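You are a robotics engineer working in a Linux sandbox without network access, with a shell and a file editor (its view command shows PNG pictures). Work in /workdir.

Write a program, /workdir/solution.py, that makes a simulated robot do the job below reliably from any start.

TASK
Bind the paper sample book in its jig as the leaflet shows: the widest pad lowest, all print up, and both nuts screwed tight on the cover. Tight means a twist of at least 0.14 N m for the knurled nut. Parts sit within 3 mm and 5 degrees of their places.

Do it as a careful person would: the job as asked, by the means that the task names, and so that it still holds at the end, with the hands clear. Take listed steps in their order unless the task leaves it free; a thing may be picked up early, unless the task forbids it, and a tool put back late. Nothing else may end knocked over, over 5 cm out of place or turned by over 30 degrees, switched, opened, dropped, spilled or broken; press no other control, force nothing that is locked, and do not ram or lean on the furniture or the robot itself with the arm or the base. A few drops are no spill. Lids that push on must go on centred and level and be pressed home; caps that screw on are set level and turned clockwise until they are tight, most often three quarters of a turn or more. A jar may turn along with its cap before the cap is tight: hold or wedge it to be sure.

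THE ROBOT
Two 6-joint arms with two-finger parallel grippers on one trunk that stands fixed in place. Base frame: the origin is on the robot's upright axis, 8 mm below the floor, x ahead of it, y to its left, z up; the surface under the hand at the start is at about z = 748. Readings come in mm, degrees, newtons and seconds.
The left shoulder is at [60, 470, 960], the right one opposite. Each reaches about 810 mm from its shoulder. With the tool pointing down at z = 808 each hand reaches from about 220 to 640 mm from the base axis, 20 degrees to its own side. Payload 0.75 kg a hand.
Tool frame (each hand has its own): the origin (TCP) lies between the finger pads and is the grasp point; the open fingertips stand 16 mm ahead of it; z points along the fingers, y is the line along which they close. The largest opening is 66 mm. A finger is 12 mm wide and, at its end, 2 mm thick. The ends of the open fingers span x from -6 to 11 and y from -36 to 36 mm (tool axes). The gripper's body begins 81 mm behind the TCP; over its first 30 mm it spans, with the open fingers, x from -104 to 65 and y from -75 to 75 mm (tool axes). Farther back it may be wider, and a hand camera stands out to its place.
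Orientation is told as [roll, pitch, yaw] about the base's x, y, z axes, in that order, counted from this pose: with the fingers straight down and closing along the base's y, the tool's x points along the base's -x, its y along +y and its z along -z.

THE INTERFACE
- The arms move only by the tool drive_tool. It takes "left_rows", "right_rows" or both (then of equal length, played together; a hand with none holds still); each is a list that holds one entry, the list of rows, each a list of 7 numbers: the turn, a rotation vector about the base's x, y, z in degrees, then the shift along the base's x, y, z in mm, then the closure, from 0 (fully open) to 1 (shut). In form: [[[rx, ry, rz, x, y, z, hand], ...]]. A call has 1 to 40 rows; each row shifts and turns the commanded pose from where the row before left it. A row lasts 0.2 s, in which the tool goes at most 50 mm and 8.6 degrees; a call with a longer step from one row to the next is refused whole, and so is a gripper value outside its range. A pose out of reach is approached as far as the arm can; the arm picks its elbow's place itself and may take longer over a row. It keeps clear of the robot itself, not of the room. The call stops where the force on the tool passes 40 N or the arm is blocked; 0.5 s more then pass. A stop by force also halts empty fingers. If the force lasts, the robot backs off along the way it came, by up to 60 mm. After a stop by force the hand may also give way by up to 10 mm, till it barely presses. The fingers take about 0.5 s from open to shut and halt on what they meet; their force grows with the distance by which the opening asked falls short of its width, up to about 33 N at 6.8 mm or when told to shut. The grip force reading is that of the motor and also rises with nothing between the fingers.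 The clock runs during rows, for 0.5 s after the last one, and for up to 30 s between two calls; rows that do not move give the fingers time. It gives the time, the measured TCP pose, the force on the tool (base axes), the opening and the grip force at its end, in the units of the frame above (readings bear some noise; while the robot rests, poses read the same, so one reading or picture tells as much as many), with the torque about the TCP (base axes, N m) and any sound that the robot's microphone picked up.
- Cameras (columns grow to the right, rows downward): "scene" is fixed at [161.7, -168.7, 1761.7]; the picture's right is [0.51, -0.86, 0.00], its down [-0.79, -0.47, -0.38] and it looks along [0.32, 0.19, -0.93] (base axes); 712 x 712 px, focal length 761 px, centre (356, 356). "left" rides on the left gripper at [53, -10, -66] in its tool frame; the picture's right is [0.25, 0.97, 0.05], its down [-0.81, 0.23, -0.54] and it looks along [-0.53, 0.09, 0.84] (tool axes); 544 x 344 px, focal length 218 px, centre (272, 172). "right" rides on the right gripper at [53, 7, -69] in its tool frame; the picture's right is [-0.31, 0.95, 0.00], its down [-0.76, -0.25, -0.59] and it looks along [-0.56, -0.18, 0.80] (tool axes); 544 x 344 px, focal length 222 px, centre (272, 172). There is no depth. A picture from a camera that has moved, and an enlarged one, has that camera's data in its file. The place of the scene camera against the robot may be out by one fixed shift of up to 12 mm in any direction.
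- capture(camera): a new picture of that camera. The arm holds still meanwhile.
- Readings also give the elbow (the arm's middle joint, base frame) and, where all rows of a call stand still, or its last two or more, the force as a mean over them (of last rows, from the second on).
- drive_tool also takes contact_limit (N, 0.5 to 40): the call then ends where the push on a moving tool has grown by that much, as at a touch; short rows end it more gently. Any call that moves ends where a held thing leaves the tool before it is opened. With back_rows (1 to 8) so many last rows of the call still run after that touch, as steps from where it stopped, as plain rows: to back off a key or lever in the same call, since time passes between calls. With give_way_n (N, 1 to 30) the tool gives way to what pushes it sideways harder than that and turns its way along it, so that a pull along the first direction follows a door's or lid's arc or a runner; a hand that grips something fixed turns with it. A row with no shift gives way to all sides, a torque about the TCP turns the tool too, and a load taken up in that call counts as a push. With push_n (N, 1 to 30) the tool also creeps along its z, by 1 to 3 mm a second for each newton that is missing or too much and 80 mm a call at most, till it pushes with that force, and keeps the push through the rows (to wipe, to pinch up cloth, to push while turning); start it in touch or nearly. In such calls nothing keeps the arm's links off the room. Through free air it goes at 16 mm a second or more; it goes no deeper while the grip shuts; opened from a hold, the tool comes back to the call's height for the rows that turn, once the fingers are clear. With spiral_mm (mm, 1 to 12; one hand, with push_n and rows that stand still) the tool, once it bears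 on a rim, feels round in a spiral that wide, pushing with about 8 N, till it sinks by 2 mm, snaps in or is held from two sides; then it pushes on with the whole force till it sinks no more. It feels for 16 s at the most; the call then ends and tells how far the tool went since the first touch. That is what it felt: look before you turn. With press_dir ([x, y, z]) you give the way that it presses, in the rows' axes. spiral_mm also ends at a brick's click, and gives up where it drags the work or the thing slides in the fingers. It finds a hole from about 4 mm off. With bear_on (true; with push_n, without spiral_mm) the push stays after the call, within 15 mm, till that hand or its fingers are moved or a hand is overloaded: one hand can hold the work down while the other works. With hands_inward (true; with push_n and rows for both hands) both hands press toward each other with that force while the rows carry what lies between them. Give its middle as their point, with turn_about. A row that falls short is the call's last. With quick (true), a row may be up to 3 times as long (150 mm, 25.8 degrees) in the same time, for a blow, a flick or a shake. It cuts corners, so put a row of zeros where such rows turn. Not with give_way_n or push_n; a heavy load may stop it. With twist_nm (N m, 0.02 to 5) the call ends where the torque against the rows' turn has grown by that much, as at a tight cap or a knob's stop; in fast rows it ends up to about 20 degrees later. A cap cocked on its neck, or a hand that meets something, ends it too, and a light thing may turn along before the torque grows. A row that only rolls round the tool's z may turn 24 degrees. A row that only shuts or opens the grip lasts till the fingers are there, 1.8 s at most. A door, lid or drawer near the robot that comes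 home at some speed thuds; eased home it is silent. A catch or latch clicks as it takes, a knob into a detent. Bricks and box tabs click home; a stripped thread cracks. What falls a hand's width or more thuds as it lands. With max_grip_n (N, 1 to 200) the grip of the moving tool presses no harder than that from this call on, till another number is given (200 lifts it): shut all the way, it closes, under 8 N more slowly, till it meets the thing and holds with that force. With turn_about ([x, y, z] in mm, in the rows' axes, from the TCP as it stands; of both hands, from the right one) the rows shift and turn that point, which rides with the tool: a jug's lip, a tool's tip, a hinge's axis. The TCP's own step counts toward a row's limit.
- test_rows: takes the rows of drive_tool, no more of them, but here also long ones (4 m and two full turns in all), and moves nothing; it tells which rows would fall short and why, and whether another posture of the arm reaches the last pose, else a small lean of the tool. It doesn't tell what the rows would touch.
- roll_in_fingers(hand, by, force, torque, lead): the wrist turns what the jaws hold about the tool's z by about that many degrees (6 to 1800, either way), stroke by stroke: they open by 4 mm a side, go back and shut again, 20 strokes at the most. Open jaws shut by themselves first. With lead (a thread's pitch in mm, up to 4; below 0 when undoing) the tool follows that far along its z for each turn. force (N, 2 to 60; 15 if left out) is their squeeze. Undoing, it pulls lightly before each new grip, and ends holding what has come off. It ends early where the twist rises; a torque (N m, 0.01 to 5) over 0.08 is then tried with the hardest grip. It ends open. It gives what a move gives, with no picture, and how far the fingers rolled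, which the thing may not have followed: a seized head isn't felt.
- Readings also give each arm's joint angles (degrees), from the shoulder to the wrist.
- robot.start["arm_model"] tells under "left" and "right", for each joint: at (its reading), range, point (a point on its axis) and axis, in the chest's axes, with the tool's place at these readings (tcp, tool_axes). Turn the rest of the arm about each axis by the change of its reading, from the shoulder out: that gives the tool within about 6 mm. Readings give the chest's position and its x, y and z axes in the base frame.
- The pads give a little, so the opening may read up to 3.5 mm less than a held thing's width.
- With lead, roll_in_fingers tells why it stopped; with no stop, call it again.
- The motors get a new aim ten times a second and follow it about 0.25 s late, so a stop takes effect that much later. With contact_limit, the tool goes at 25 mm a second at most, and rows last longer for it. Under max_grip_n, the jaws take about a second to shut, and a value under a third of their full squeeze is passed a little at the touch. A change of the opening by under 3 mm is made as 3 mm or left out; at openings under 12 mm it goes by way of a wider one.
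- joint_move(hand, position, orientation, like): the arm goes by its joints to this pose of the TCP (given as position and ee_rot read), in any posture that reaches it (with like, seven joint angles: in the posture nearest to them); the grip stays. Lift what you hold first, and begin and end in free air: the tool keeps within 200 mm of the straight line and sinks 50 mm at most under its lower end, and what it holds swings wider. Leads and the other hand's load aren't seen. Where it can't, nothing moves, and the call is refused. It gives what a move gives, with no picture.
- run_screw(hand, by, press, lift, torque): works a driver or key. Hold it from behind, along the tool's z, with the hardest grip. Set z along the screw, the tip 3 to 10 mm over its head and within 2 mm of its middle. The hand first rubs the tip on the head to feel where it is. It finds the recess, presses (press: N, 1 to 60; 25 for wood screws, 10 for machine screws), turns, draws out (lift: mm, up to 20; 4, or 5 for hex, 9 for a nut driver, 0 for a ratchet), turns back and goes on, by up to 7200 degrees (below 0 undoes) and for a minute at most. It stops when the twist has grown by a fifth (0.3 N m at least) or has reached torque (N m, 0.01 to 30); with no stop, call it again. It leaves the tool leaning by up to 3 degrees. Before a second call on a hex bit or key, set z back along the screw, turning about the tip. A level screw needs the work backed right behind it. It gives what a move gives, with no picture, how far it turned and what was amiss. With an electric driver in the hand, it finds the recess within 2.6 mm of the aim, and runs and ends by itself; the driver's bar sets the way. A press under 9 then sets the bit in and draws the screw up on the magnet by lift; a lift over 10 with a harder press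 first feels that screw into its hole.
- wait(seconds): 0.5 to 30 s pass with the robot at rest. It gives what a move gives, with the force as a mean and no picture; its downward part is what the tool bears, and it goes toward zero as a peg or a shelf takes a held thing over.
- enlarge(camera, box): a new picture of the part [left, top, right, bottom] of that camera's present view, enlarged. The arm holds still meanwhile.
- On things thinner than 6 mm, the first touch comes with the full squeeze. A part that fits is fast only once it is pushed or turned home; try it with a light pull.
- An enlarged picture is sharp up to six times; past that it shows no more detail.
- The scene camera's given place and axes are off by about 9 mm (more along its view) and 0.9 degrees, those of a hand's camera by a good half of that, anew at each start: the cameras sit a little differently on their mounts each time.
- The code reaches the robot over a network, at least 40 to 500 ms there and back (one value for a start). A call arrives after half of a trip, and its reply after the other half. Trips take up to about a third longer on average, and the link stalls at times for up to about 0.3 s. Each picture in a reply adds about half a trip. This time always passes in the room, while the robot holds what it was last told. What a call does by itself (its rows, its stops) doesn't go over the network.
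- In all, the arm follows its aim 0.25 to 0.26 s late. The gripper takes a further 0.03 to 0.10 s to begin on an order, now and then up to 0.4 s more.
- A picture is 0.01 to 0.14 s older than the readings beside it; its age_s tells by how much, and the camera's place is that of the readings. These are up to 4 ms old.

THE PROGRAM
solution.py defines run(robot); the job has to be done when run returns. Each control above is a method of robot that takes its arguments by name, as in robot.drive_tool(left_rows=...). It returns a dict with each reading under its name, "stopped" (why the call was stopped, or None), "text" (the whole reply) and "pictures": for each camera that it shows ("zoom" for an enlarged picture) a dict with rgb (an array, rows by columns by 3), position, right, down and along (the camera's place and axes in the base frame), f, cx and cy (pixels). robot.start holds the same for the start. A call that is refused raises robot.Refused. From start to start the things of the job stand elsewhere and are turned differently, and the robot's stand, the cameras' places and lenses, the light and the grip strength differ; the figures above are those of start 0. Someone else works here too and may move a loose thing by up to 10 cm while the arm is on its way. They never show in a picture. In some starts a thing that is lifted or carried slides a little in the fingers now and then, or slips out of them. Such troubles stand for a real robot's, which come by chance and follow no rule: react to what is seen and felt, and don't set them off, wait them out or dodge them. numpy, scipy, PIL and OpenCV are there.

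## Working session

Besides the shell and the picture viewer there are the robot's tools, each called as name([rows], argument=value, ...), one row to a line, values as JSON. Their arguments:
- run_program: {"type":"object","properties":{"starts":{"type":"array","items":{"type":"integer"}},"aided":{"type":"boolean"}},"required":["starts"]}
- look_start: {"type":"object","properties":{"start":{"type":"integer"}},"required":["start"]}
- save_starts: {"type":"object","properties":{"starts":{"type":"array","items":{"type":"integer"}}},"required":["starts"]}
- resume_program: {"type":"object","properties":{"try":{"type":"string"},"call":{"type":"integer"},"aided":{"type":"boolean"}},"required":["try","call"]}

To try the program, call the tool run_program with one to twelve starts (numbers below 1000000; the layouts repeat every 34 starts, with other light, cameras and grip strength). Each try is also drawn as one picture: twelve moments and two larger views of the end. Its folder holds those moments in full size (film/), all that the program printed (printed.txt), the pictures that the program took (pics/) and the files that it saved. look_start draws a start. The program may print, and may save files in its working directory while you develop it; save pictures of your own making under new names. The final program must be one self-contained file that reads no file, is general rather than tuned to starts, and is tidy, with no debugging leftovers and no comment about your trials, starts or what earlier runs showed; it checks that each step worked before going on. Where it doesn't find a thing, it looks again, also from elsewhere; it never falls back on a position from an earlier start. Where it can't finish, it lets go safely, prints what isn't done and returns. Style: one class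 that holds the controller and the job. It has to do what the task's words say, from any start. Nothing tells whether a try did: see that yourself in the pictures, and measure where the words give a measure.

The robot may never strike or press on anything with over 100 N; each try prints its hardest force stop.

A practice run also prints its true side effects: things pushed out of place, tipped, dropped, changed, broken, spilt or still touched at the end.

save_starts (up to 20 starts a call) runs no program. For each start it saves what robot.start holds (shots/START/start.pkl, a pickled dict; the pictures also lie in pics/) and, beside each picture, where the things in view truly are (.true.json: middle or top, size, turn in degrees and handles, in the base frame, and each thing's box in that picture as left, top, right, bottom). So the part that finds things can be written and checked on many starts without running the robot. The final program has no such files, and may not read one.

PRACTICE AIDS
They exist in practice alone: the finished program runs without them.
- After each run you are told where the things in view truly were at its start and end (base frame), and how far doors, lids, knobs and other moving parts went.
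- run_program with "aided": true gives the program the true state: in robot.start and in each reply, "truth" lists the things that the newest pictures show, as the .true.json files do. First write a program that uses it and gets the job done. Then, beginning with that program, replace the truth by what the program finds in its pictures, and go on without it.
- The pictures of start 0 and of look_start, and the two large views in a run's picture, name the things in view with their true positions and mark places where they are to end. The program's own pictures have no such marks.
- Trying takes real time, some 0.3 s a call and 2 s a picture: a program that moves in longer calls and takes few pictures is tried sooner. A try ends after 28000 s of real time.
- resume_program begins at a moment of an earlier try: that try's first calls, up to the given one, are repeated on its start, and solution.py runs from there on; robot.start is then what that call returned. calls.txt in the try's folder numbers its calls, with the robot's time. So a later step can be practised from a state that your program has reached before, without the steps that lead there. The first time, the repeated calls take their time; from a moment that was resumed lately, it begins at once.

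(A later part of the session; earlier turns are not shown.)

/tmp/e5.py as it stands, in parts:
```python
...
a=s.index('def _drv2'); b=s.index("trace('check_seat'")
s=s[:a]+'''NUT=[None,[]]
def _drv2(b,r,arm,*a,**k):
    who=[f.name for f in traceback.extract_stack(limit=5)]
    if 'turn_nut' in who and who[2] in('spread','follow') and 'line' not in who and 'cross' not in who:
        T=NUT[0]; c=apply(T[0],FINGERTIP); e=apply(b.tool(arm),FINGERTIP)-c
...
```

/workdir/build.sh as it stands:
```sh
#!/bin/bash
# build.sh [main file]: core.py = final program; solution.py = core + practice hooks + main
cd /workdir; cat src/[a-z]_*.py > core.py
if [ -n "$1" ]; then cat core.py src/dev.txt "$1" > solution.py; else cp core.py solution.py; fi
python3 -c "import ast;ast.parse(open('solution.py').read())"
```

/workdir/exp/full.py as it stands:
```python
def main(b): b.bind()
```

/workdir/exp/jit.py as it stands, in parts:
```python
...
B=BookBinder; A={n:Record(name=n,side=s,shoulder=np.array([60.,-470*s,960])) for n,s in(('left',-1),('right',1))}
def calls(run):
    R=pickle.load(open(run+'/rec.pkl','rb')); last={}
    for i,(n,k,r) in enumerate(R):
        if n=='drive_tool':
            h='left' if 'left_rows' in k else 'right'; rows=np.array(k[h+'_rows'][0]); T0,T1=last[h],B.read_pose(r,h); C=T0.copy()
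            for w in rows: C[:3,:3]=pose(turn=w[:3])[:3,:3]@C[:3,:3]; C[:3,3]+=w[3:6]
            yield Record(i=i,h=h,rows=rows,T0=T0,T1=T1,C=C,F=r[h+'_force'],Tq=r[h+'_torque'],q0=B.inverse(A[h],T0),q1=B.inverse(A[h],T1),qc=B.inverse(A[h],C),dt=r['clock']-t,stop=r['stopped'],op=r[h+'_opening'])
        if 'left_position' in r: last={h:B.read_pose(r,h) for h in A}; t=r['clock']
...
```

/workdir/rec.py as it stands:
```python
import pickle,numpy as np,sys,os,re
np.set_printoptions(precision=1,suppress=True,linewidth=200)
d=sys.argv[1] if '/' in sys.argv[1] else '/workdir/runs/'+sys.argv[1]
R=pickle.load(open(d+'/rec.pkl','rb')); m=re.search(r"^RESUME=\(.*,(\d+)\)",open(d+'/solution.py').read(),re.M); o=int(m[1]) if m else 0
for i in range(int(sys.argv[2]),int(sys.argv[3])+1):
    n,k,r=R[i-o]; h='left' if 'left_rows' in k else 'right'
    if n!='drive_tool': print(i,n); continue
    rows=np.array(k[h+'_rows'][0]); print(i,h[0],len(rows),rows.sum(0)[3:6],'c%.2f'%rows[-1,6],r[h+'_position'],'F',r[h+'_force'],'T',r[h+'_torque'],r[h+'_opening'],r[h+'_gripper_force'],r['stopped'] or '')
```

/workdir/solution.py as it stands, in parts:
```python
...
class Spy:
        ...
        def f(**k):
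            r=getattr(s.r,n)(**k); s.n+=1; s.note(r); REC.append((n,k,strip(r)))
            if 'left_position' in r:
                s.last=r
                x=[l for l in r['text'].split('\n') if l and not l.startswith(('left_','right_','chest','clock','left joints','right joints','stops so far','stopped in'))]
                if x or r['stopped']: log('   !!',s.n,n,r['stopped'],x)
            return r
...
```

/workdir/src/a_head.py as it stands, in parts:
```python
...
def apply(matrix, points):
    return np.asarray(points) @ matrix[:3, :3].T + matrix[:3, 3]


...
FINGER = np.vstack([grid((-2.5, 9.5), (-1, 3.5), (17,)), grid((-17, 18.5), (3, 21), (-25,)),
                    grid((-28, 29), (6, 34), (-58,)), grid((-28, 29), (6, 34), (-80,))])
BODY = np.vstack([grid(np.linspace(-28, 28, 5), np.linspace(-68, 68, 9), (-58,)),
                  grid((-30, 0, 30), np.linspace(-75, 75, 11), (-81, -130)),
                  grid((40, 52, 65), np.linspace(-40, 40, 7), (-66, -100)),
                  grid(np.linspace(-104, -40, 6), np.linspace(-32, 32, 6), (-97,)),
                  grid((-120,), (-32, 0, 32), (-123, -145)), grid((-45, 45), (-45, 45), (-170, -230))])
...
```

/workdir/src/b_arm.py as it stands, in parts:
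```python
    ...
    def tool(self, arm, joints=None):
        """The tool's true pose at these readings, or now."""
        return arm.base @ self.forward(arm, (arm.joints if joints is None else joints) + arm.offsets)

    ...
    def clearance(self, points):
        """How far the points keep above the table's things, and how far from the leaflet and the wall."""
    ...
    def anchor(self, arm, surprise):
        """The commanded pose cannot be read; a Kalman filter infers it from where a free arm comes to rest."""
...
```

```bash
cd /workdir; python3 summ.py 039; grep -E "TURN|SEAT brass|FASTENED" runs/039_start14/log.txt | sed 's/ T-\?0\.[0-9]*//g' | cut -c1-250
```

```text
14 | br r28 e27 t19/0 pk24 OK [1129 1989s] e
[802 1409s] SEAT brass [ 1.39 -0.52  3.89 -2.99 -3.12 -0.01]
[824 1452s] TURN l lean 25 n 26 step 5 T -6 -6 1 5 0 | seen [ 1.3  0.7 -0.1] [1.4 0.4 0.2 F2] [0.1 0.7 -0.1 F2] [0.0 0.6 -0.4 F3] [0.1 -0.1 -0.5 F8] [0.2 -0.5 -0.7 F9] [0.7 -0.8 -0.9 F11] [1.5 4.0 -10.5 F4]
[838 1479s] TURN l lean 25 n 26 step 5 T -9 -3 4 7 5 | seen [ 1.9  1.  -0. ] [0.7 -0.4 0.4 F4] [-0.7 -0.1 0.6 F3] [-0.9 -0.2 -0.4 F4] [-0.4 -0.3 -0.5 F10] [0.2 -0.3 -0.6 F10] [0.6 -0.2 -0.5 F10] [0.2 3.6 -9.4 F1]
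[851 1504s] TURN l lean 25 n 26 step 5 T 0 -3 3 3 2 | seen [ 2.1  1.  -0.2] [1.4 0.2 -0.4 F5] [-0.2 0.1 -0.5 F1] [-0.4 -0.4 -0.9 F4] [-0.5 -1.0 -0.9 F8] [-0.1 -1.4 -1.1 F9] [-0.1 -1.3 -1.0 F9] [-0.6 2.4 -9.3 F1]
[863 1528s] TURN l lean 25 n 26 step 5 T -9 -2 3 4 1 | seen [ 2.1  0.9 -0.1] [0.6 1.0 -0.6 F8] [-0.9 0.5 -0.9 F4] [-0.8 0.3 -1.0 F3] [-0.4 -0.3 -1.1 F10] [-0.3 -0.7 -1.0 F9] [-0.1 -0.7 -1.1 F10] [0.7 4.0 -9.4 F3]
[876 1553s] TURN l lean 25 n 26 step 5 T -11 -1 1 14 | seen [ 1.7  0.9 -0.1] [0.2 1.2 -2.5 F1] [-0.7 1.0 -2.7 F3] [-0.8 0.5 -2.8 F4] [-0.2 0.0 -3.0 F7] [-0.4 -0.3 -3.0 F10] [-0.9 2.0 -8.6 F2]
[883 1562s] SEAT brass [ 0.24  0.03  2.81 -0.43  0.4   0.  ]
[901 1591s] TURN l lean 25 n 10 step 1 T -2 -5 9 2 -0 4 4 -1 -4 | seen [ 0.5 -0.1 -0.1] [0.6 0.5 -2.0 F4] [0.5 0.5 -2.0 F6] [-0.3 0.9 -2.0 F8] [-0.3 0.8 -2.1 F8] [-0.3 0.8 -2.2 F8] [-0.4 0.9 -2.2 F6] [-0.3 1.0 -2.4 F7] [-0.3 1.0 -2.4 F8] [0.3 0.7 -2.
[915 1617s] TURN l lean 25 n 26 step 5 T 2 2 -0 4 6 | seen [ 0.6  0.1 -0.2] [1.4 -0.0 0.2 F10] [-0.4 0.0 0.2 F4] [0.0 -0.0 0.2 F2] [0.2 -0.4 -0.3 F9] [0.1 -0.6 -0.0 F8] [1.1 -0.7 -0.1 F10] [1.0 3.3 -8.2 F-0]
[929 1644s] TURN l lean 25 n 26 step 5 T -6 1 2 3 2 | seen [ 1.3 -0.6 -0.2] [1.4 0.8 -0.1 F9] [-0.1 0.8 0.0 F2] [-0.4 0.2 -0.1 F2] [-0.0 -0.5 -0.3 F8] [-0.4 -0.7 -0.4 F8] [0.0 -0.9 -0.5 F9] [0.4 3.3 -8.8 F7]
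[944 1672s] TURN l lean 25 n 26 step 5 T -6 -5 -3 2 3 | seen [ 1.3 -0.3 -0.3] [-0.7 -0.2 -1.2 F4] [-2.1 0.6 -1.3 F1] [-1.7 1.2 -1.5 F3] [-1.6 1.4 -1.7 F8] [-0.7 1.5 -1.6 F9] [0.4 1.3 -2.0 F9] [0.3 4.2 -8.3 F4]
[959 1700s] TURN l lean 25 n 26 step 5 T -8 -7 7 7 -0 | seen [ 1.3  0.2 -0.3] [0.8 0.3 -2.2 F5] [-0.6 0.0 -2.2 F2] [-0.6 -0.0 -2.3 F1] [-0.7 -0.4 -2.6 F7] [-0.4 -0.5 -2.7 F9] [0.4 -0.6 -2.7 F9] [0.4 2.7 -7.9 F1]
[967 1717s] SEAT brass [ 0.29  0.83  1.58 -0.67 -0.11 -0.01]
[980 1740s] TURN l lean 25 n 26 step 5 T -9 7 -1 12 | seen [ 0.6 -0.1 -0.2] [1.1 -0.6 -0.1 F10] [-1.6 -0.0 0.4 F4] [-0.9 -0.0 -0.3 F1] [0.3 -0.5 -0.7 F9] [-0.0 -0.6 -0.8 F9] [0.3 2.3 -7.5 F2]
[999 1767s] TURN l lean 25 n 10 step 1 T 1 5 2 4 1 4 -1 3 5 | seen [ 0.1 -0.4 -0.1] [0.6 -0.4 -1.0 F3] [0.5 -0.2 -0.8 F8] [0.2 -0.3 -0.9 F6] [0.1 -0.2 -0.9 F7] [-0.0 -0.2 -0.9 F8] [0.0 -0.1 -1.0 F9] [0.1 -0.3 -1.1 F9] [0.1 -0.3 -1.1 F9] [-0.0 -0.6 -1
[1012 1792s] TURN l lean 25 n 26 step 5 T 6 -4 -2 3 3 | seen [ 0.3 -0.1 -0.3] [0.9 -0.0 -0.2 F9] [-1.1 0.7 -0.0 F1] [-0.7 0.5 -0.5 F4] [0.1 -0.2 -0.4 F9] [0.1 -0.1 -0.6 F8] [0.4 0.1 -0.6 F9] [1.7 4.2 -7.4 F7]
[1029 1821s] TURN l lean 25 n 26 step 3 T -9 -2 -2 7 0 3 1 2 -0 | seen [ 0.1 -0.1 -0.3] [-0.9 -0.0 -0.7 F1] [-2.3 0.6 -0.8 F2] [-2.3 0.8 -1.0 F3] [-2.1 1.3 -1.0 F3] [-1.5 1.5 -1.3 F8] [-0.7 1.5 -1.2 F8] [0.1 1.4 -1.4 F8] [0.7 1.3 -1.3 F10] [1.1 1.3 -
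[1045 1850s] TURN l lean 25 n 26 step 3 T -7 6 -6 -3 2 -0 13 | seen [ 0.8 -0.2 -0.1] [-0.4 1.0 -3.1 F2] [-0.9 1.0 -3.3 F3] [-1.4 0.9 -3.0 F3] [-1.2 0.8 -3.4 F2] [-1.0 0.4 -3.6 F2] [-1.1 0.2 -3.7 F8] [-0.9 -0.0 -3.8 F8] [-1.1 0.3 -3.8 F9] [-0.4 2.2 -6
[1052 1859s] SEAT brass [ 0.08  0.06  0.09 -0.2   0.13  0.  ]
[1070 1888s] TURN l lean 25 n 10 step 1 T -0 -0 2 5 5 1 10 7 9 | seen [ 0.5 -0.2  0.1] [-0.8 1.7 -3.3 F2] [-0.9 1.9 -3.1 F6] [-1.2 2.0 -3.2 F6] [-1.0 2.0 -3.2 F6] [-1.0 2.0 -3.3 F8] [-0.9 2.0 -3.3 F7] [-0.7 2.1 -3.6 F8] [-0.8 2.3 -3.5 F7] [-0.6 2.3 -
[1088 1918s] TURN l lean 25 n 26 step 3 T -6 9 -7 4 -1 4 6 -1 1 | seen [ 0.5  0.4 -0. ] [-0.5 -0.5 -0.2 F1] [-1.0 -0.2 -0.2 F2] [-1.2 0.2 -0.6 F3] [-0.9 0.4 -0.4 F3] [-0.7 0.3 -0.7 F6] [-0.6 0.4 -0.7 F7] [-0.6 0.5 -0.8 F7] [-0.3 0.3 -1.1 F8] [0.1 0.4
[1103 1946s] TURN l lean 25 n 26 step 3 T -5 3 -4 3 1 4 6 19 | seen [ 0.8  0.7 -0.1] [-0.5 -0.3 -0.3 F0] [-1.4 -0.2 -0.4 F4] [-1.7 0.2 -0.6 F2] [-1.5 0.3 -0.5 F2] [-1.0 0.6 -1.0 F4] [-0.9 0.5 -0.9 F8] [-0.7 0.5 -1.0 F7] [-0.4 0.6 -0.9 F7] [0.0 0.5 -1
[1121 1971s] TURN l lean 25 n 10 step 1 T 8 24 24 26 24 19 22 15 10 | seen [ 0.5  0.  -0.2] [-0.9 1.4 -1.7 F2] [-1.1 1.4 -1.7 F7] [-1.1 1.5 -1.8 F6] [-1.1 1.5 -1.7 F6] [-1.0 1.7 -1.8 F7] [-1.0 2.1 -1.7 F7] [-0.8 2.2 -2.0 F8] [-0.6 2.4 -2.3 F8] [-0.5 
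[1128 1981s] SEAT brass [ 0.1  -0.16 -0.23 -0.47  0.13  0.01]
[1128 1981s] FASTENED 55.0
```

```bash
cd /workdir; ./build.sh exp/full.py
```

```text
(no output)
```

run_program(starts=[37,42,15,18,19,20,21,22,23,24,25,32], aided=true)

```text
start 37: the program ran to its end; ended at 2377 s after 1183 calls; force stops 0; side effects: none; picture: runs/040_start37/film.png
truly, at the start (base frame, mm): sample pad middle [376.0, -207.0, 750.0], turned -14.0 degrees; sample pad middle [316.0, 365.0, 744.0], turned 40.0 degrees; sample pad middle [580.0, 401.0, 745.0], turned -150.0 degrees; sample pad middle [558.0, -284.0, 738.0], turned -102.0 degrees; front cover middle [424.0, 348.0, 744.0], turned -103.0 degrees; knurled nut middle [522.0, -147.0, 740.0], turned -107.0 degrees; knurled nut middle [480.0, 168.0, 740.0], turned -73.0 degrees; paper rest middle [411.0, 380.0, 739.0], turned -73.0 degrees; back board middle [418.0, 93.0, 769.0], turned -88.0 degrees; paper rest middle [393.0, -141.0, 739.0], turned -85.0 degrees; rocket fin middle [314.0, 685.0, 762.0], turned -119.0 degrees; fin holder middle [245.0, 722.0, 740.0], turned -119.0 degrees; leaflet middle [672.0, 101.0, 874.0], turned -88.0 degrees
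truly, at the end (base frame, mm): sample pad middle [418.0, 93.0, 750.0], turned -89.0 degrees; sample pad middle [421.0, 94.0, 760.0], turned -88.0 degrees; sample pad middle [425.0, 93.0, 770.0], turned -89.0 degrees; sample pad middle [427.0, 93.0, 780.0], turned -89.0 degrees; front cover middle [430.0, 94.0, 786.0], turned -88.0 degrees; knurled nut middle [437.0, 40.0, 795.0], turned -29.0 degrees; knurled nut middle [434.0, 148.0, 795.0], turned 0.0 degrees; small leg frame middle [471.0, -518.0, 795.0], turned -56.0 degrees; dinosaur skull middle [347.0, -554.0, 763.0], turned -56.0 degrees; neck frill middle [420.0, -552.0, 780.0], turned -56.0 degrees; large leg frame middle [520.0, -485.0, 801.0], turned -56.0 degrees; horn piece middle [329.0, -648.0, 762.0], turned -88.0 degrees; leg holder middle [445.0, -535.0, 741.0], turned -56.0 degrees; paper rest middle [412.0, 379.0, 739.0], turned -73.0 degrees
The book is bound and both nuts are tight.

start 42: the program ran to its end; ended at 815 s after 568 calls; force stops 0; side effects: none; picture: runs/040_start42/film.png
truly, at the start (base frame, mm): 
truly, at the end (base frame, mm): sample pad middle [477.0, 30.0, 758.0], turned -86.0 degrees; sample pad middle [480.0, 30.0, 767.0], turned -86.0 degrees; sample pad middle [482.0, 30.0, 777.0], turned -86.0 degrees; sample pad middle [485.0, 31.0, 787.0], turned -86.0 degrees; front cover middle [488.0, 32.0, 794.0], turned -86.0 degrees; knurled nut middle [553.0, 15.0, 748.0], turned 143.0 degrees; rocket fin middle [278.0, 695.0, 771.0], turned -80.0 degrees; rocket fin middle [331.0, 704.0, 771.0], turned -80.0 degrees; rocket fin middle [384.0, 714.0, 771.0], turned -80.0 degrees; fin holder middle [305.0, 699.0, 747.0], turned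 -80.0 degrees; dinosaur skull middle [434.0, -696.0, 768.0], turned -75.0 degrees; neck frill middle [497.0, -716.0, 783.0], turned -75.0 degrees; small leg frame middle [550.0, -701.0, 797.0], turned -75.0 degrees
Stopped: the nut could not be picked up. Not done: fastening the left nut, fastening the right nut.

start 15: the program ran to its end; ended at 2095 s after 1278 calls; force stops 0; side effects: none; picture: runs/040_start15/film.png
truly, at the start (base frame, mm): sample pad middle [378.0, 60.0, 752.0], turned -79.0 degrees; sample pad middle [418.0, 396.0, 764.0], turned 49.0 degrees; sample pad middle [376.0, 227.0, 759.0], turned -10.0 degrees; sample pad middle [585.0, -26.0, 752.0], turned 93.0 degrees; front cover middle [563.0, 320.0, 758.0], turned 121.0 degrees; knurled nut middle [612.0, -200.0, 754.0], turned 48.0 degrees; knurled nut middle [580.0, -263.0, 754.0], turned 3.0 degrees; paper rest middle [440.0, -220.0, 754.0], turned -138.0 degrees; back board middle [489.0, 77.0, 783.0], turned -89.0 degrees; paper rest middle [440.0, 337.0, 753.0], turned -80.0 degrees
truly, at the end (base frame, mm): sample pad middle [489.0, 78.0, 764.0], turned -90.0 degrees; sample pad middle [492.0, 78.0, 774.0], turned -90.0 degrees; sample pad middle [495.0, 77.0, 784.0], turned -90.0 degrees; sample pad middle [497.0, 77.0, 794.0], turned -90.0 degrees; front cover middle [500.0, 77.0, 801.0], turned -90.0 degrees; knurled nut middle [506.0, 132.0, 810.0], turned 109.0 degrees; knurled nut middle [506.0, 23.0, 810.0], turned 42.0 degrees; horn piece middle [415.0, -588.0, 782.0], turned -108.0 degrees; dinosaur skull middle [446.0, -493.0, 777.0], turned -108.0 degrees; neck frill middle [491.0, -548.0, 793.0], turned -108.0 degrees; small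 leg frame middle [548.0, -567.0, 808.0], turned -108.0 degrees; paper rest middle [440.0, 337.0, 753.0], turned -80.0 degrees; leg holder middle [520.0, -557.0, 755.0], turned -108.0 degrees; large leg frame middle [605.0, -585.0, 813.0], turned -108.0 degrees
The book is bound and both nuts are tight.

start 18: the program ran to its end; ended at 2298 s after 1249 calls; force stops 0; side effects: none; picture: runs/040_start18/film.png
truly, at the start (base frame, mm): sample pad middle [474.0, -384.0, 759.0], turned 102.0 degrees; sample pad middle [362.0, -41.0, 765.0], turned -79.0 degrees; sample pad middle [407.0, 337.0, 763.0], turned 51.0 degrees; sample pad middle [320.0, -231.0, 753.0], turned 59.0 degrees; front cover middle [449.0, 184.0, 761.0], turned 62.0 degrees; knurled nut middle [340.0, -80.0, 755.0], turned -155.0 degrees; knurled nut middle [390.0, -46.0, 755.0], turned -108.0 degrees; back board middle [463.0, -39.0, 783.0], turned -95.0 degrees; paper rest middle [464.0, 243.0, 754.0], turned -106.0 degrees; paper rest middle [422.0, -315.0, 754.0], turned -129.0 degrees; leaflet middle [716.0, -65.0, 882.0], turned -96.0 degrees
truly, at the end (base frame, mm): sample pad middle [463.0, -39.0, 765.0], turned -95.0 degrees; sample pad middle [466.0, -39.0, 775.0], turned -95.0 degrees; sample pad middle [468.0, -39.0, 784.0], turned -95.0 degrees; sample pad middle [472.0, -39.0, 794.0], turned -95.0 degrees; front cover middle [474.0, -40.0, 801.0], turned -95.0 degrees; knurled nut middle [474.0, -94.0, 810.0], turned -108.0 degrees; knurled nut middle [484.0, 14.0, 810.0], turned 16.0 degrees; dinosaur skull middle [346.0, -593.0, 779.0], turned -115.0 degrees; neck frill middle [386.0, -655.0, 796.0], turned -115.0 degrees; small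 leg frame middle [442.0, -681.0, 811.0], turned -115.0 degrees; rocket fin middle [334.0, 654.0, 776.0], turned -111.0 degrees; rocket fin middle [380.0, 636.0, 776.0], turned -111.0 degrees; horn piece middle [302.0, -687.0, 784.0], turned -115.0 degrees; rocket fin middle [288.0, 673.0, 776.0], turned -111.0 degrees; fin holder middle [311.0, 663.0, 754.0], turned -111.0 degrees; rocket fin middle [241.0, 691.0, 776.0], turned -111.0 degrees
The book is bound and both nuts are tight.

start 19: the program ran to its end; ended at 2067 s after 1306 calls; force stops 0; side effects: none; picture: runs/040_start19/film.png
truly, at the start (base frame, mm): sample pad middle [443.0, -136.0, 760.0], turned 2.0 degrees; sample pad middle [343.0, 328.0, 752.0], turned -59.0 degrees; sample pad middle [508.0, 294.0, 762.0], turned -156.0 degrees; sample pad middle [482.0, -320.0, 760.0], turned -75.0 degrees; front cover middle [360.0, 51.0, 749.0], turned 104.0 degrees; knurled nut middle [558.0, -262.0, 754.0], turned -126.0 degrees; knurled nut middle [584.0, -129.0, 754.0], turned 171.0 degrees; paper rest middle [439.0, -215.0, 753.0], turned -88.0 degrees; back board middle [494.0, 32.0, 783.0], turned -88.0 degrees; paper rest middle [478.0, 266.0, 753.0], turned -103.0 degrees; dinosaur skull middle [399.0, -579.0, 775.0], turned -92.0 degrees
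truly, at the end (base frame, mm): sample pad middle [495.0, 32.0, 764.0], turned -88.0 degrees; sample pad middle [498.0, 32.0, 773.0], turned -88.0 degrees; sample pad middle [501.0, 32.0, 783.0], turned -88.0 degrees; sample pad middle [504.0, 32.0, 793.0], turned -88.0 degrees; front cover middle [506.0, 33.0, 800.0], turned -88.0 degrees; knurled nut middle [513.0, -22.0, 809.0], turned -147.0 degrees; knurled nut middle [510.0, 87.0, 809.0], turned 84.0 degrees; dinosaur skull middle [399.0, -579.0, 775.0], turned -92.0 degrees; neck frill middle [456.0, -618.0, 791.0], turned -92.0 degrees; small leg frame middle [514.0, -619.0, 805.0], turned -92.0 degrees; horn piece middle [396.0, -676.0, 780.0], turned -92.0 degrees; rocket fin middle [284.0, 685.0, 774.0], turned -88.0 degrees; rocket fin middle [334.0, 687.0, 774.0], turned -88.0 degrees; rocket fin middle [235.0, 683.0, 774.0], turned -88.0 degrees; rocket fin middle [384.0, 689.0, 774.0], turned -88.0 degrees; fin holder middle [309.0, 686.0, 753.0], turned -88.0 degrees
The book is bound and both nuts are tight.

start 20: the program ran to its end; ended at 659 s after 855 calls; force stops 0; side effects: sb green on the floor; picture: runs/040_start20/film.png
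truly, at the start (base frame, mm): sample pad middle [468.0, -277.0, 750.0], turned -168.0 degrees; sample pad middle [442.0, 217.0, 760.0], turned 146.0 degrees; sample pad middle [639.0, 238.0, 750.0], turned 161.0 degrees; sample pad middle [404.0, -431.0, 750.0], turned -14.0 degrees; front cover middle [551.0, 66.0, 756.0], turned -90.0 degrees; knurled nut middle [330.0, -32.0, 752.0], turned -24.0 degrees; knurled nut middle [381.0, -28.0, 752.0], turned -54.0 degrees; paper rest middle [372.0, -267.0, 752.0], turned -97.0 degrees; back board middle [452.0, -49.0, 779.0], turned -97.0 degrees; paper rest middle [466.0, 181.0, 752.0], turned -102.0 degrees; leaflet middle [692.0, -129.0, 889.0], turned -96.0 degrees
truly, at the end (base frame, mm): sample pad middle [452.0, -49.0, 762.0], turned -96.0 degrees; sample pad middle [639.0, 238.0, 750.0], turned 161.0 degrees; sample pad middle [404.0, -431.0, 750.0], turned -14.0 degrees; front cover middle [551.0, 66.0, 756.0], turned -90.0 degrees; knurled nut middle [330.0, -32.0, 752.0], turned -24.0 degrees; knurled nut middle [381.0, -28.0, 752.0], turned -54.0 degrees; dinosaur skull middle [352.0, -596.0, 774.0], turned -151.0 degrees; neck frill middle [348.0, -663.0, 789.0], turned -151.0 degrees; horn piece middle [270.0, -642.0, 778.0], turned -151.0 degrees; rocket fin middle [357.0, 631.0, 773.0], turned -111.0 degrees; rocket fin middle [403.0, 614.0, 773.0], turned -111.0 degrees; small leg frame middle [376.0, -712.0, 803.0], turned -151.0 degrees; rocket fin middle [448.0, 596.0, 773.0], turned -111.0 degrees; fin holder middle [425.0, 605.0, 752.0], turned -111.0 degrees; rocket fin middle [494.0, 578.0, 773.0], turned -111.0 degrees; large leg frame middle [403.0, -762.0, 808.0], turned -151.0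 degrees
Stopped: the green pad was not found. Not done: adding the green pad, adding the yellow pad, adding the pink pad, adding the front cover, fastening the left nut, fastening the right nut.

start 21: the program ran to its end; ended at 1967 s after 1064 calls; force stops 0; side effects: none; picture: runs/040_start21/film.png
truly, at the start (base frame, mm): sample pad middle [474.0, -235.0, 752.0], turned -85.0 degrees; sample pad middle [321.0, 404.0, 755.0], turned -104.0 degrees; sample pad middle [491.0, 434.0, 745.0], turned -13.0 degrees; sample pad middle [293.0, 42.0, 745.0], turned 72.0 degrees; front cover middle [360.0, 354.0, 753.0], turned -102.0 degrees; knurled nut middle [502.0, 186.0, 747.0], turned -94.0 degrees; knurled nut middle [620.0, -190.0, 747.0], turned 77.0 degrees; paper rest middle [375.0, -224.0, 746.0], turned -169.0 degrees; back board middle [416.0, 77.0, 775.0], turned -88.0 degrees; paper rest middle [361.0, 315.0, 746.0], turned -89.0 degrees; leaflet middle [669.0, 36.0, 867.0], turned -92.0 degrees
truly, at the end (base frame, mm): sample pad middle [416.0, 77.0, 756.0], turned -88.0 degrees; sample pad middle [419.0, 77.0, 766.0], turned -88.0 degrees; sample pad middle [422.0, 78.0, 776.0], turned -88.0 degrees; sample pad middle [424.0, 78.0, 785.0], turned -88.0 degrees; front cover middle [428.0, 77.0, 792.0], turned -88.0 degrees; knurled nut middle [431.0, 131.0, 801.0], turned -131.0 degrees; knurled nut middle [434.0, 25.0, 801.0], turned 59.0 degrees; small leg frame middle [450.0, -597.0, 801.0], turned -88.0 degrees; dinosaur skull middle [327.0, -563.0, 770.0], turned -88.0 degrees; neck frill middle [389.0, -599.0, 787.0], turned -88.0 degrees; large leg frame middle [510.0, -595.0, 807.0], turned -88.0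 degrees; horn piece middle [331.0, -664.0, 775.0], turned -88.0 degrees; leg holder middle [420.0, -598.0, 748.0], turned -88.0 degrees; paper rest middle [361.0, 315.0, 746.0], turned -89.0 degrees
The book is bound and both nuts are tight.

start 22: the program ran to its end; ended at 1233 s after 794 calls; force stops 0; side effects: sb back tipped; sb back was pushed out of place; picture: runs/040_start22/film.png
truly, at the start (base frame, mm): sample pad middle [564.0, -291.0, 759.0], turned -41.0 degrees; sample pad middle [356.0, 352.0, 760.0], turned 79.0 degrees; sample pad middle [546.0, 277.0, 760.0], turned -104.0 degrees; sample pad middle [331.0, -37.0, 747.0], turned 99.0 degrees; front cover middle [458.0, 302.0, 754.0], turned -88.0 degrees; knurled nut middle [327.0, 151.0, 749.0], turned 125.0 degrees; knurled nut middle [382.0, -59.0, 749.0], turned -41.0 degrees; paper rest middle [526.0, -199.0, 749.0], turned -126.0 degrees; back board middle [454.0, 59.0, 776.0], turned -94.0 degrees; paper rest middle [459.0, 327.0, 749.0], turned -113.0 degrees; dinosaur skull middle [351.0, -513.0, 774.0], turned -113.0 degrees
truly, at the end (base frame, mm): sample pad middle [530.0, 48.0, 768.0], turned -92.0 degrees; sample pad middle [540.0, 48.0, 766.0], turned -92.0 degrees; sample pad middle [550.0, 48.0, 763.0], turned -92.0 degrees; sample pad middle [559.0, 47.0, 760.0], turned -92.0 degrees; knurled nut middle [472.0, 85.0, 756.0], turned -61.0 degrees; neck frill middle [395.0, -576.0, 792.0], turned -113.0 degrees; dinosaur skull middle [351.0, -513.0, 774.0], turned -113.0 degrees; small leg frame middle [455.0, -601.0, 808.0], turned -113.0 degrees; large leg frame middle [515.0, -627.0, 814.0], turned -113.0 degrees; horn piece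 middle [291.0, -674.0, 773.0], turned -94.0 degrees; leg holder middle [425.0, -589.0, 751.0], turned -113.0 degrees; rocket fin middle [417.0, 742.0, 769.0], turned -118.0 degrees; rocket fin middle [374.0, 764.0, 769.0], turned -118.0 degrees; paper rest middle [458.0, 327.0, 749.0], turned -113.0 degrees
Stopped: the nut was not found. Not done: fastening the left nut, fastening the right nut.

start 23: the program ran to its end; ended at 1819 s after 1019 calls; force stops 0; side effects: none; picture: runs/040_start23/film.png
truly, at the start (base frame, mm): sample pad middle [371.0, -169.0, 752.0], turned 3.0 degrees; sample pad middle [332.0, 324.0, 760.0], turned 126.0 degrees; sample pad middle [353.0, 51.0, 749.0], turned -51.0 degrees; sample pad middle [556.0, -152.0, 749.0], turned -109.0 degrees; front cover middle [412.0, 392.0, 757.0], turned 129.0 degrees; knurled nut middle [319.0, -18.0, 751.0], turned -114.0 degrees; knurled nut middle [585.0, 135.0, 751.0], turned -121.0 degrees; paper rest middle [422.0, 334.0, 750.0], turned -71.0 degrees; back board middle [468.0, 37.0, 778.0], turned -87.0 degrees; paper rest middle [412.0, -195.0, 750.0], turned -91.0 degrees
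truly, at the end (base frame, mm): sample pad middle [468.0, 38.0, 760.0], turned -87.0 degrees; sample pad middle [471.0, 38.0, 770.0], turned -87.0 degrees; sample pad middle [474.0, 38.0, 779.0], turned -87.0 degrees; sample pad middle [477.0, 39.0, 788.0], turned -87.0 degrees; front cover middle [479.0, 39.0, 795.0], turned -87.0 degrees; knurled nut middle [481.0, -22.0, 805.0], turned 123.0 degrees; rocket fin middle [362.0, 657.0, 773.0], turned -99.0 degrees; dinosaur skull middle [426.0, -658.0, 776.0], turned -47.0 degrees; fin holder middle [286.0, 669.0, 750.0], turned -99.0 degrees; small leg frame middle [548.0, -599.0, 809.0], turned -47.0 degrees; neck frill middle [501.0, -643.0, 794.0], turned -47.0 degrees; large leg frame middle [595.0, -554.0, 815.0], turned -47.0 degrees; paper rest middle [422.0, 334.0, 750.0], turned -71.0 degrees; leg holder middle [525.0, -621.0, 753.0], turned -47.0 degrees; horn piece middle [500.0, -736.0, 781.0], turned -47.0 degrees
Stopped: the nut was not found. Not done: fastening the right nut.

start 24: the program ran to its end; ended at 2370 s after 1190 calls; force stops 0; side effects: none; picture: runs/040_start24/film.png
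truly, at the start (base frame, mm): sample pad middle [465.0, -296.0, 751.0], turned 110.0 degrees; sample pad middle [428.0, 282.0, 752.0], turned 73.0 degrees; sample pad middle [622.0, 298.0, 739.0], turned 115.0 degrees; sample pad middle [619.0, -404.0, 739.0], turned -78.0 degrees; front cover middle [528.0, 128.0, 750.0], turned 147.0 degrees; knurled nut middle [580.0, -190.0, 741.0], turned 76.0 degrees; knurled nut middle [567.0, -37.0, 741.0], turned 21.0 degrees; paper rest middle [467.0, 210.0, 741.0], turned -105.0 degrees; back board middle [472.0, -44.0, 768.0], turned -94.0 degrees; paper rest middle [440.0, -285.0, 741.0], turned -83.0 degrees; leaflet middle [725.0, -62.0, 860.0], turned -94.0 degrees
truly, at the end (base frame, mm): sample pad middle [472.0, -44.0, 751.0], turned -95.0 degrees; sample pad middle [474.0, -44.0, 760.0], turned -95.0 degrees; sample pad middle [477.0, -44.0, 769.0], turned -95.0 degrees; sample pad middle [480.0, -44.0, 778.0], turned -95.0 degrees; front cover middle [482.0, -44.0, 785.0], turned -94.0 degrees; knurled nut middle [483.0, -96.0, 793.0], turned -43.0 degrees; knurled nut middle [491.0, 6.0, 793.0], turned 172.0 degrees; fin holder middle [298.0, 642.0, 741.0], turned -78.0 degrees; dinosaur skull middle [296.0, -705.0, 762.0], turned -101.0 degrees; small leg frame middle [398.0, -762.0, 791.0], turned -101.0 degrees; neck frill middle [344.0, -751.0, 778.0], turned -101.0 degrees; large leg frame middle [453.0, -773.0, 796.0], turned -101.0 degrees
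The book is bound and both nuts are tight.

start 25: the program ran to its end; ended at 931 s after 595 calls; force stops 0; side effects: none; picture: runs/040_start25/film.png
truly, at the start (base frame, mm): sample pad middle [450.0, -162.0, 757.0], turned 8.0 degrees; sample pad middle [472.0, 278.0, 759.0], turned -150.0 degrees; sample pad middle [353.0, 8.0, 747.0], turned -53.0 degrees; sample pad middle [590.0, -309.0, 747.0], turned 134.0 degrees; front cover middle [303.0, 237.0, 744.0], turned -98.0 degrees; knurled nut middle [536.0, -25.0, 749.0], turned 170.0 degrees; knurled nut middle [561.0, 85.0, 749.0], turned 159.0 degrees; paper rest middle [488.0, 252.0, 748.0], turned -116.0 degrees; back board middle [466.0, -23.0, 776.0], turned -92.0 degrees; paper rest middle [407.0, -293.0, 748.0], turned -132.0 degrees; leaflet middle [720.0, -34.0, 867.0], turned -92.0 degrees
truly, at the end (base frame, mm): sample pad middle [466.0, -24.0, 758.0], turned -92.0 degrees; sample pad middle [468.0, -25.0, 768.0], turned -93.0 degrees; sample pad middle [471.0, -24.0, 777.0], turned -92.0 degrees; sample pad middle [473.0, -25.0, 786.0], turned -92.0 degrees; front cover middle [476.0, -25.0, 793.0], turned -92.0 degrees; knurled nut middle [536.0, -25.0, 749.0], turned 170.0 degrees; knurled nut middle [561.0, 85.0, 749.0], turned 159.0 degrees; small leg frame middle [437.0, -648.0, 802.0], turned -75.0 degrees; neck frill middle [379.0, -662.0, 788.0], turned -75.0 degrees; dinosaur skull middle [313.0, -641.0, 771.0], turned -75.0 degrees; large leg frame middle [494.0, -633.0, 807.0], turned -75.0 degrees; rocket fin middle [389.0, 651.0, 770.0], turned -115.0 degrees; rocket fin middle [345.0, 672.0, 770.0], turned -115.0 degrees; rocket fin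 middle [434.0, 630.0, 770.0], turned -115.0 degrees; rocket fin middle [300.0, 694.0, 770.0], turned -115.0 degrees; fin holder middle [367.0, 662.0, 748.0], turned -115.0 degrees
Stopped: the nut could not be picked up. Not done: fastening the left nut, fastening the right nut.

start 32: the program ran to its end; ended at 1792 s after 1090 calls; force stops 0; side effects: none; picture: runs/040_start32/film.png
truly, at the start (base frame, mm): sample pad middle [328.0, -91.0, 748.0], turned -70.0 degrees; sample pad middle [336.0, 105.0, 748.0], turned 39.0 degrees; sample pad middle [515.0, 161.0, 757.0], turned 110.0 degrees; sample pad middle [355.0, -377.0, 754.0], turned 107.0 degrees; front cover middle [600.0, 321.0, 745.0], turned 3.0 degrees; knurled nut middle [527.0, -336.0, 750.0], turned -19.0 degrees; knurled nut middle [533.0, -178.0, 750.0], turned 56.0 degrees; back board middle [449.0, -20.0, 778.0], turned -92.0 degrees; paper rest middle [377.0, -263.0, 748.0], turned -92.0 degrees; paper rest middle [459.0, 221.0, 748.0], turned -110.0 degrees
truly, at the end (base frame, mm): sample pad middle [449.0, -20.0, 759.0], turned -92.0 degrees; sample pad middle [452.0, -20.0, 769.0], turned -92.0 degrees; sample pad middle [455.0, -20.0, 779.0], turned -92.0 degrees; sample pad middle [459.0, -20.0, 789.0], turned -92.0 degrees; front cover middle [461.0, -20.0, 796.0], turned -92.0 degrees; knurled nut middle [464.0, -76.0, 805.0], turned -106.0 degrees; knurled nut middle [468.0, 34.0, 805.0], turned 92.0 degrees; small leg frame middle [430.0, -751.0, 805.0], turned -73.0 degrees; large leg frame middle [489.0, -733.0, 811.0], turned -73.0 degrees; dinosaur skull middle [300.0, -748.0, 773.0], turned -73.0 degrees; neck frill middle [370.0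, -768.0, 790.0], turned -73.0 degrees
The book is bound and both nuts are tight.
```

```bash
cd /workdir; python3 summ.py 040; tail -qn1 runs/040_*/printed.txt | cut -c1-150 | sort | uniq -c
```

```text
15 | bl l15 MISS@91 | bl l15 e16 s24 | gr l15 np e18 s18 | ye l20 !!254 MISS@257 | ye l15 np e16 s17 | pi l-35 DRAWN@342 | pi r25* | pi l10 np e18 s17 | da l15 np e18 s3 | br r22* | br l12 e32 t9/0 pk31 OK | br r28 e27 t26/0 pk28 OK [1278 2094s] e
18 | bl r5 np e46 s31 | gr r20 np e30 s28 | ye l35 np e15 s8 | pi r15 np e20 s21 | da l30 np e26 s6 | br l22 e25 t26/0 pk26 OK | br r12 e24 t10/0 pk26 OK [1249 2297s] e
19 | bl r5* MISS@91 | bl r20 MISS@112 | bl r20 MISS@131 | bl r10* | bl r25 np e15 s22 | gr l5 np e17 s16 | ye l15 np e17 s13 | pi r-30 e16 s5 | da l15 np e29 s4 | br r38 e29 t18/0 pk22 OK | br r22 e24 t24/0 pk25 OK [1306 2067s] e
20 | bl r10 np e16 s19 | gr l30 e23 !!193 !!222 s613 !!805 NOSEAT@812 SURVEY@833 SURVEY@854 [855 659s] end
21 | bl r30 e29 s24 | gr l20 e20 s77 | ye l5 e17 s58 | pi l10 np e29 s9 | da l15 e16 s11 | br l12 e39 t8/0 pk27 OK | br r32 e28 t8/0 pk31 OK [1064 1967s] e
22 | bl r20* MISS@92 | bl r20* | bl r25 e17 s16 | gr l15 e31 s19 | ye l15 e16 s12 | pi l0 np e15 s11 | da l15 e15 s9 | br l22 !!507 np e66LOST NOSEAT@521 | br l12 !!549 np e14LOST NOSEAT@563 SURVEY@645 SURVEY@730 [794 1233s] en
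23 | bl r25 np e14 s29 | gr l15 np e15 s14 | ye l-10 np e17 s10 | pi r30 MISS@276 | pi r30 np e17 s7 | da l25 e16 s5 | br l20 e31 t12/0 pk21 OK | br r20 e18 NOSEAT@793 SURVEY@876 SURVEY@955 [1019 1819s] e
24 | bl r15 np e19 s19 | gr l30 e16 s20 | ye l25* | ye r15 np e17 s13 | pi r-10 e16 s24 | da l-5* | da r15 np e15 s4 | br r28 e27 t25/0 pk23 OK | br r18 e28 t8/0 pk23 OK [1190 2370s] e
25 | bl r20 np e18 s23 | gr l30 e16 s12 | ye r20 np e19 s21 | pi r20 np e15 s23 | da l25 np e18 s19 | br r25 MISS@434 | br r25 MISS@455 | br r22 MISS@479 | br r22 MISS@502 | br r25 MISS@523 | br r25 MISS@544 | br r25 MISS@565 | br r25 MISS@588 [595 930s] end
32 | bl r15 e15 s18 | gr l15 e14 s18 | ye l10 np e17 s13 | pi r20 np e16 s9 | da l20 np e27 s3 | br r25 e29 t20/0 pk22 OK | br r12 e26 t9/0 pk24 OK [1090 1792s] e
37 | bl r25 np e15 s25 | gr l5 e18 s43 | ye l10 e18 s12 | pi r30 np e15 s6 | da l10 e15 s61 | br l5 e28 t14/0 pk21 OK | br r22 e29 t14/0 pk22 OK [1183 2377s] e
42 | bl r15 np e11 s23 | gr l15 np e14 s26 | ye l10 np e16 s11 | pi l15 np e17 s5 | da l15 np e18 s28 | br l25 MISS@413 | br l25 MISS@434 | br l25 MISS@456 | br l25 MISS@477 | br l28 MISS@498 | br l25 MISS@521 | br l25 MISS@541 | br l25 MISS@562 [568 815s] end
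      1 Stopped: the green pad was not found. Not done: adding the green pad, adding the yellow pad, adding the pink pad, adding the front cover, fastening th
      2 Stopped: the nut could not be picked up. Not done: fastening the left nut, fastening the right nut.
      1 Stopped: the nut was not found. Not done: fastening the left nut, fastening the right nut.
      1 Stopped: the nut was not found. Not done: fastening the right nut.
      7 The book is bound and both nuts are tight.
```

```bash
cd /workdir
sed -n '/PLAN brass/,$p' runs/040_start25/log.txt | head -14 | cut -c1-200; python3 rec.py 040_start25 420 436; echo;  sed -n '/PLAN brass/,$p' runs/040_start42/log.txt | head -8 | cut -c1-200; python3 rec.py 040_start42 402 414
```

```text
[416 638s] PLAN brass [535.22 -23.35 739.53  -0.1    0.23  -0.  ] right lean 25 e 0 flip 0 cost 1.20 direct
[421 658s]   fit 149 pick share 0.95 hits 75 moved [-0.33  0.14  0.18  0.07 -0.27 -0.  ]
[423 661s]   fit 150 pick share 0.95 hits 74 moved [-0.02 -0.63  0.45 -0.19 -0.15 -0.  ]
[434 676s] PICK brass False 33.1 
[439 682s]   fit 151 measure share 0.97 hits 144 moved [-0.98  0.71  0.01  0.69  0.05 -0.  ]
[439 682s] PLAN brass [535.02 -23.29 740.1    0.69   0.05  -0.  ] right lean 25 e 0 flip 0 cost 1.20 direct
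[442 687s]   fit 152 pick share 0.97 hits 77 moved [-0.1  -0.04 -0.26 -0.5   0.14  0.  ]
[444 689s]   fit 153 pick share 0.86 hits 68 moved [-0.14 -0.5   0.17 -0.07 -0.    0.  ]
[455 704s] PICK brass False 33.1 
[460 710s]   fit 154 measure share 0.88 hits 131 moved [-0.54  0.67  0.3   0.57 -0.43 -0.  ]
[460 710s] PLAN brass [535.46 -23.33 740.39   0.57  -0.43  -0.  ] right lean 22 e 0 flip 0 cost 1.19 direct
[463 715s]   fit 155 pick share 0.99 hits 78 moved [-0.49  0.08  0.05 -0.24  0.49  0.  ]
[465 717s]   fit 156 pick share 0.83 hits 65 moved [ 0.09 -0.2  -0.09  0.09 -0.22  0.  ]
[479 736s] PICK brass False 33.1 
420 r 5 [ 3.4  5.6 32.6] c0.00 [528.4, -27.1, 817.0] F [8.9, 9.6, -1.5] T [-0.12, 0.14, -0.02] 66.1 0.0 
421 enlarge
422 r 7 [ -4.   -5.8 -60.8] c0.51 [526.9, -29.7, 783.6] F [-1.6, -1.2, 2.7] T [-0.08, 0.04, 0.02] 33.1 0.1 
423 enlarge
424 r 3 [-0.2  0.5 -5. ] c0.51 [527.8, -29.2, 782.5] F [-6.0, -7.5, 6.6] T [-0.07, 0.3, 0.01] 32.7 0.0 
425 r 3 [-5.6 -3.9 -2.5] c0.51 [526.9, -30.2, 782.1] F [9.4, 9.8, 7.3] T [0.09, 0.47, -0.2] 33.1 0.6 
426 r 3 [-0.5  0.3 -2.5] c0.51 [526.1, -31.5, 782.6] F [-1.3, -3.5, 4.8] T [0.26, 0.11, -0.24] 33.1 0.0 
427 r 3 [ 3.3  3.8 -2.5] c0.51 [529.0, -29.7, 780.5] F [-5.8, -9.0, 9.0] T [0.24, 0.13, 0.06] 32.7 0.0 
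428 r 3 [ 2.2  3.1 -5. ] c0.51 [533.2, -26.1, 777.3] F [-5.3, -9.9, 8.8] T [0.24, 0.24, 0.1] 32.7 0.1 
429 r 3 [-3.8 -1.9 -5. ] c0.51 [533.6, -25.8, 776.8] F [8.9, 4.5, 13.4] T [0.1, 0.75, 0.05] 32.7 0.0 
430 r 3 [10.7  2.9 18.7] c0.51 [533.5, -25.8, 777.1] F [-3.8, -4.1, 2.3] T [-0.02, 0.11, -0.02] 33.1 0.1 
431 r 2 [0. 0. 0.] c1.00 [533.5, -25.7, 777.2] F [-1.6, -2.5, 1.4] T [-0.15, 0.1, -0.04] 0.0 23.8 
432 r 3 [1.4 1.  4.6] c1.00 [533.5, -25.0, 777.6] F [0.7, -0.6, 1.6] T [-0.16, 0.12, -0.06] 0.0 24.2 
433 r 2 [0. 0. 0.] c0.51 [533.6, -24.5, 778.9] F [-9.2, -8.4, 2.5] T [0.16, -0.12, 0.04] 33.1 0.1 
434 r 8 [ 3.6  4.4 73.9] c0.51 [533.5, -22.3, 827.2] F [2.6, 4.1, -3.7] T [0.08, -0.13, 0.04] 33.1 0.0 
435 r 11 [-69.9  -8.5  65.9] c0.00 [469.0, -27.6, 907.9] F [3.3, 5.6, -0.5] T [0.11, -0.01, 0.07] 66.1 0.1 
436 capture

[398 580s] PLAN brass [558.84  19.01 739.68   0.28   0.89   0.  ] left lean 25 e 0 flip 0 cost 1.93 direct
[401 584s]   fit 145 pick share 1.00 hits 79 moved [-0.09  0.05 -0.17  0.53 -0.73  0.  ]
[403 586s]   fit 146 pick share 0.99 hits 78 moved [-0.06  0.02 -0.16 -0.1   0.06  0.  ]
[413 600s] PICK brass False 34.0 
[418 606s]   fit 147 measure share 0.97 hits 151 moved [-1.19  1.14 -0.42  0.04  0.65  0.  ]
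[418 606s] PLAN brass [558.81  19.14 739.45   0.04   0.65   0.  ] left lean 25 e 0 flip 0 cost 2.06 direct
[421 610s]   fit 148 pick share 1.00 hits 79 moved [ 0.27 -0.11 -0.2   0.38 -0.44  0.  ]
[423 612s]   fit 149 pick share 0.99 hits 78 moved [-0.14  0.25  0.04 -0.01  0.08 -0.  ]
402 l 6 [ -4.2   4.2 -49.8] c0.49 [552.2, 29.0, 787.5] F [4.1, -2.5, 2.3] T [0.17, 0.18, -0.08] 34.0 0.0 
403 enlarge
404 l 3 [-0.4 -0.1 -5. ] c0.49 [552.5, 28.8, 784.3] F [-2.0, 1.8, 4.4] T [0.06, 0.24, -0.1] 33.8 0.0 
405 l 3 [-0.7  0.1 -5. ] c0.49 [553.4, 28.5, 783.1] F [-7.4, 7.4, 6.8] T [-0.06, 0.15, -0.03] 33.5 0.1 
406 l 3 [-5.1  6.2 -2.5] c0.49 [552.7, 31.7, 783.1] F [18.9, -14.4, 6.5] T [0.34, 0.65, 0.15] 33.0 0.0 
407 l 3 [-0.5 -2.2 -2.4] c0.49 [552.0, 33.1, 783.2] F [-4.4, 4.2, 6.5] T [-0.09, 0.2, 0.21] 33.2 0.1 
408 l 3 [-0.4 -2.7 -2.5] c0.49 [552.2, 32.7, 783.1] F [-5.8, 5.9, 11.2] T [0.14, 0.5, -0.02] 33.2 0.0 
409 l 3 [ 9.2  0.6 20.1] c0.49 [552.4, 31.5, 783.8] F [5.3, -3.9, 0.8] T [0.12, 0.17, -0.08] 34.0 0.0 
410 l 2 [0. 0. 0.] c1.00 [552.6, 31.0, 784.8] F [5.4, -3.5, 2.0] T [0.13, 0.19, -0.05] 0.0 17.9 
411 l 3 [ 1.2 -0.3  3.4] c1.00 [552.3, 31.1, 784.6] F [-6.0, 4.3, 1.2] T [-0.11, -0.18, 0.04] 0.0 16.7 
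412 l 2 [0. 0. 0.] c0.49 [552.2, 31.2, 784.6] F [-8.8, 6.0, 1.4] T [-0.13, -0.15, 0.01] 34.0 0.0 
413 l 8 [ 2.1 -2.4 72.2] c0.49 [552.7, 31.2, 832.3] F [0.2, 0.9, -3.8] T [-0.13, -0.13, 0.06] 34.0 0.0 
414 l 11 [-19.3  56.   58.4] c0.00 [536.9, 82.3, 903.8] F [9.2, -6.1, 0.5] T [0.13, 0.18, -0.09] 66.0 0.2 
```

```bash
cd /workdir; ls runs/040_start25/film | head -20; ls runs/040_start25/pics | sed -n '1,3p'; ls runs/040_start25/f042*; cat > exp/clr.py <<'E'
from jit import *
def load(run,n):
    b=B.__new__(B); f=max(f for f in glob.glob('runs/%s/state*.pkl'%run) if int(f[-8:-4])<=n); b.__dict__.update(pickle.load(open(f,'rb'))); return b
if __name__=='__main__':
  run,n=sys.argv[1],int(sys.argv[2]); b=load(run,n)
  for c in calls('runs/'+run):
    if c.i==n:
        arm=[a for a in b.arms if a.name==c.h][0]; T=inv(b.jig)@b.tool(arm,c.q1); print(T,b.scale,b.stack)
        for s in(-1,1): print(apply(T,(FINGER+Y*c.op/2)*[1,s,1])[:12].T/b.scale)
        print(b.clearance(apply(b.jig@T,BODY)))
E
export PYTHONPATH=$PYTHONPATH:exp; python3 exp/clr.py 040_start25 424;  python3 exp/clr.py 040_start42 405
```

```text
00_0s.png
01_37s.png
02_71s.png
03_115s.png
04_156s.png
05_228s.png
06_287s.png
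07_398s.png
08_493s.png
09_689s.png
10_807s.png
11_931s.png
000_left.json
000_left.png
000_right.json
runs/040_start25/f0421_149_pick.jpg
runs/040_start25/f0423_150_pick.jpg
[[-0.48  0.85 -0.23  4.47]
 [ 0.77  0.53  0.36 62.16]
 [ 0.43 -0.   -0.9  33.4 ]
 [ 0.    0.    0.    1.  ]] 0.9379001890793203 48.0
[[-11.98 -16.04 -18.11 -22.18   2.1  -14.16 -16.05 -32.31  13.08 -12.2  -16.06 -41.35]
 [ 62.03  59.48  71.85  69.3   31.85  21.65  60.9   50.7    8.54  -7.33  55.18  39.31]
 [ 18.14  18.16  23.59  23.61  52.1   52.18  68.21  68.29  78.97  79.09 104.83 104.95]]
[[ 15.75  19.81   9.61  13.68  37.05  53.3   18.9   35.15  53.45  78.74  24.31  49.59]
 [ 79.43  81.98  89.25  91.8   53.78  63.98  82.83  93.03  33.87  49.74  80.51  96.38]
 [ 18.    17.98  23.45  23.43  51.93  51.85  68.04  67.96  78.77  78.64 104.63 104.5 ]]
(np.float64(28.878246442106423), np.float64(105.47293197648665))
[[ 0.81  0.44  0.39 11.44]
 [ 0.4  -0.9   0.19 71.78]
 [ 0.43  0.   -0.9  31.03]
 [ 0.    0.    0.    1.  ]] 0.9818152712919814 48.0
[[  9.3    7.3   19.22  17.22 -21.07 -29.09   8.26   0.25 -44.55 -57.02   2.55  -9.92]
 [ 89.76  93.88  94.59  98.71  79.61  96.1   93.9  110.39  71.67  97.32  94.61 120.26]
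 [ 14.84  14.83  20.11  20.1   47.07  47.03  62.65  62.61  72.57  72.51  97.58  97.52]]
[[ 23.32  25.32  33.24  35.24  -3.49   4.52  25.84  33.85 -24.3  -11.84  22.8   35.26]
 [ 60.9   56.78  65.73  61.61  43.43  26.94  57.72  41.23  29.98   4.33  52.93  27.28]
 [ 14.91  14.92  20.18  20.19  47.16  47.21  62.74  62.78  72.68  72.74  97.69  97.75]]
(np.float64(24.252605922177338), np.float64(47.0982265044325))
```

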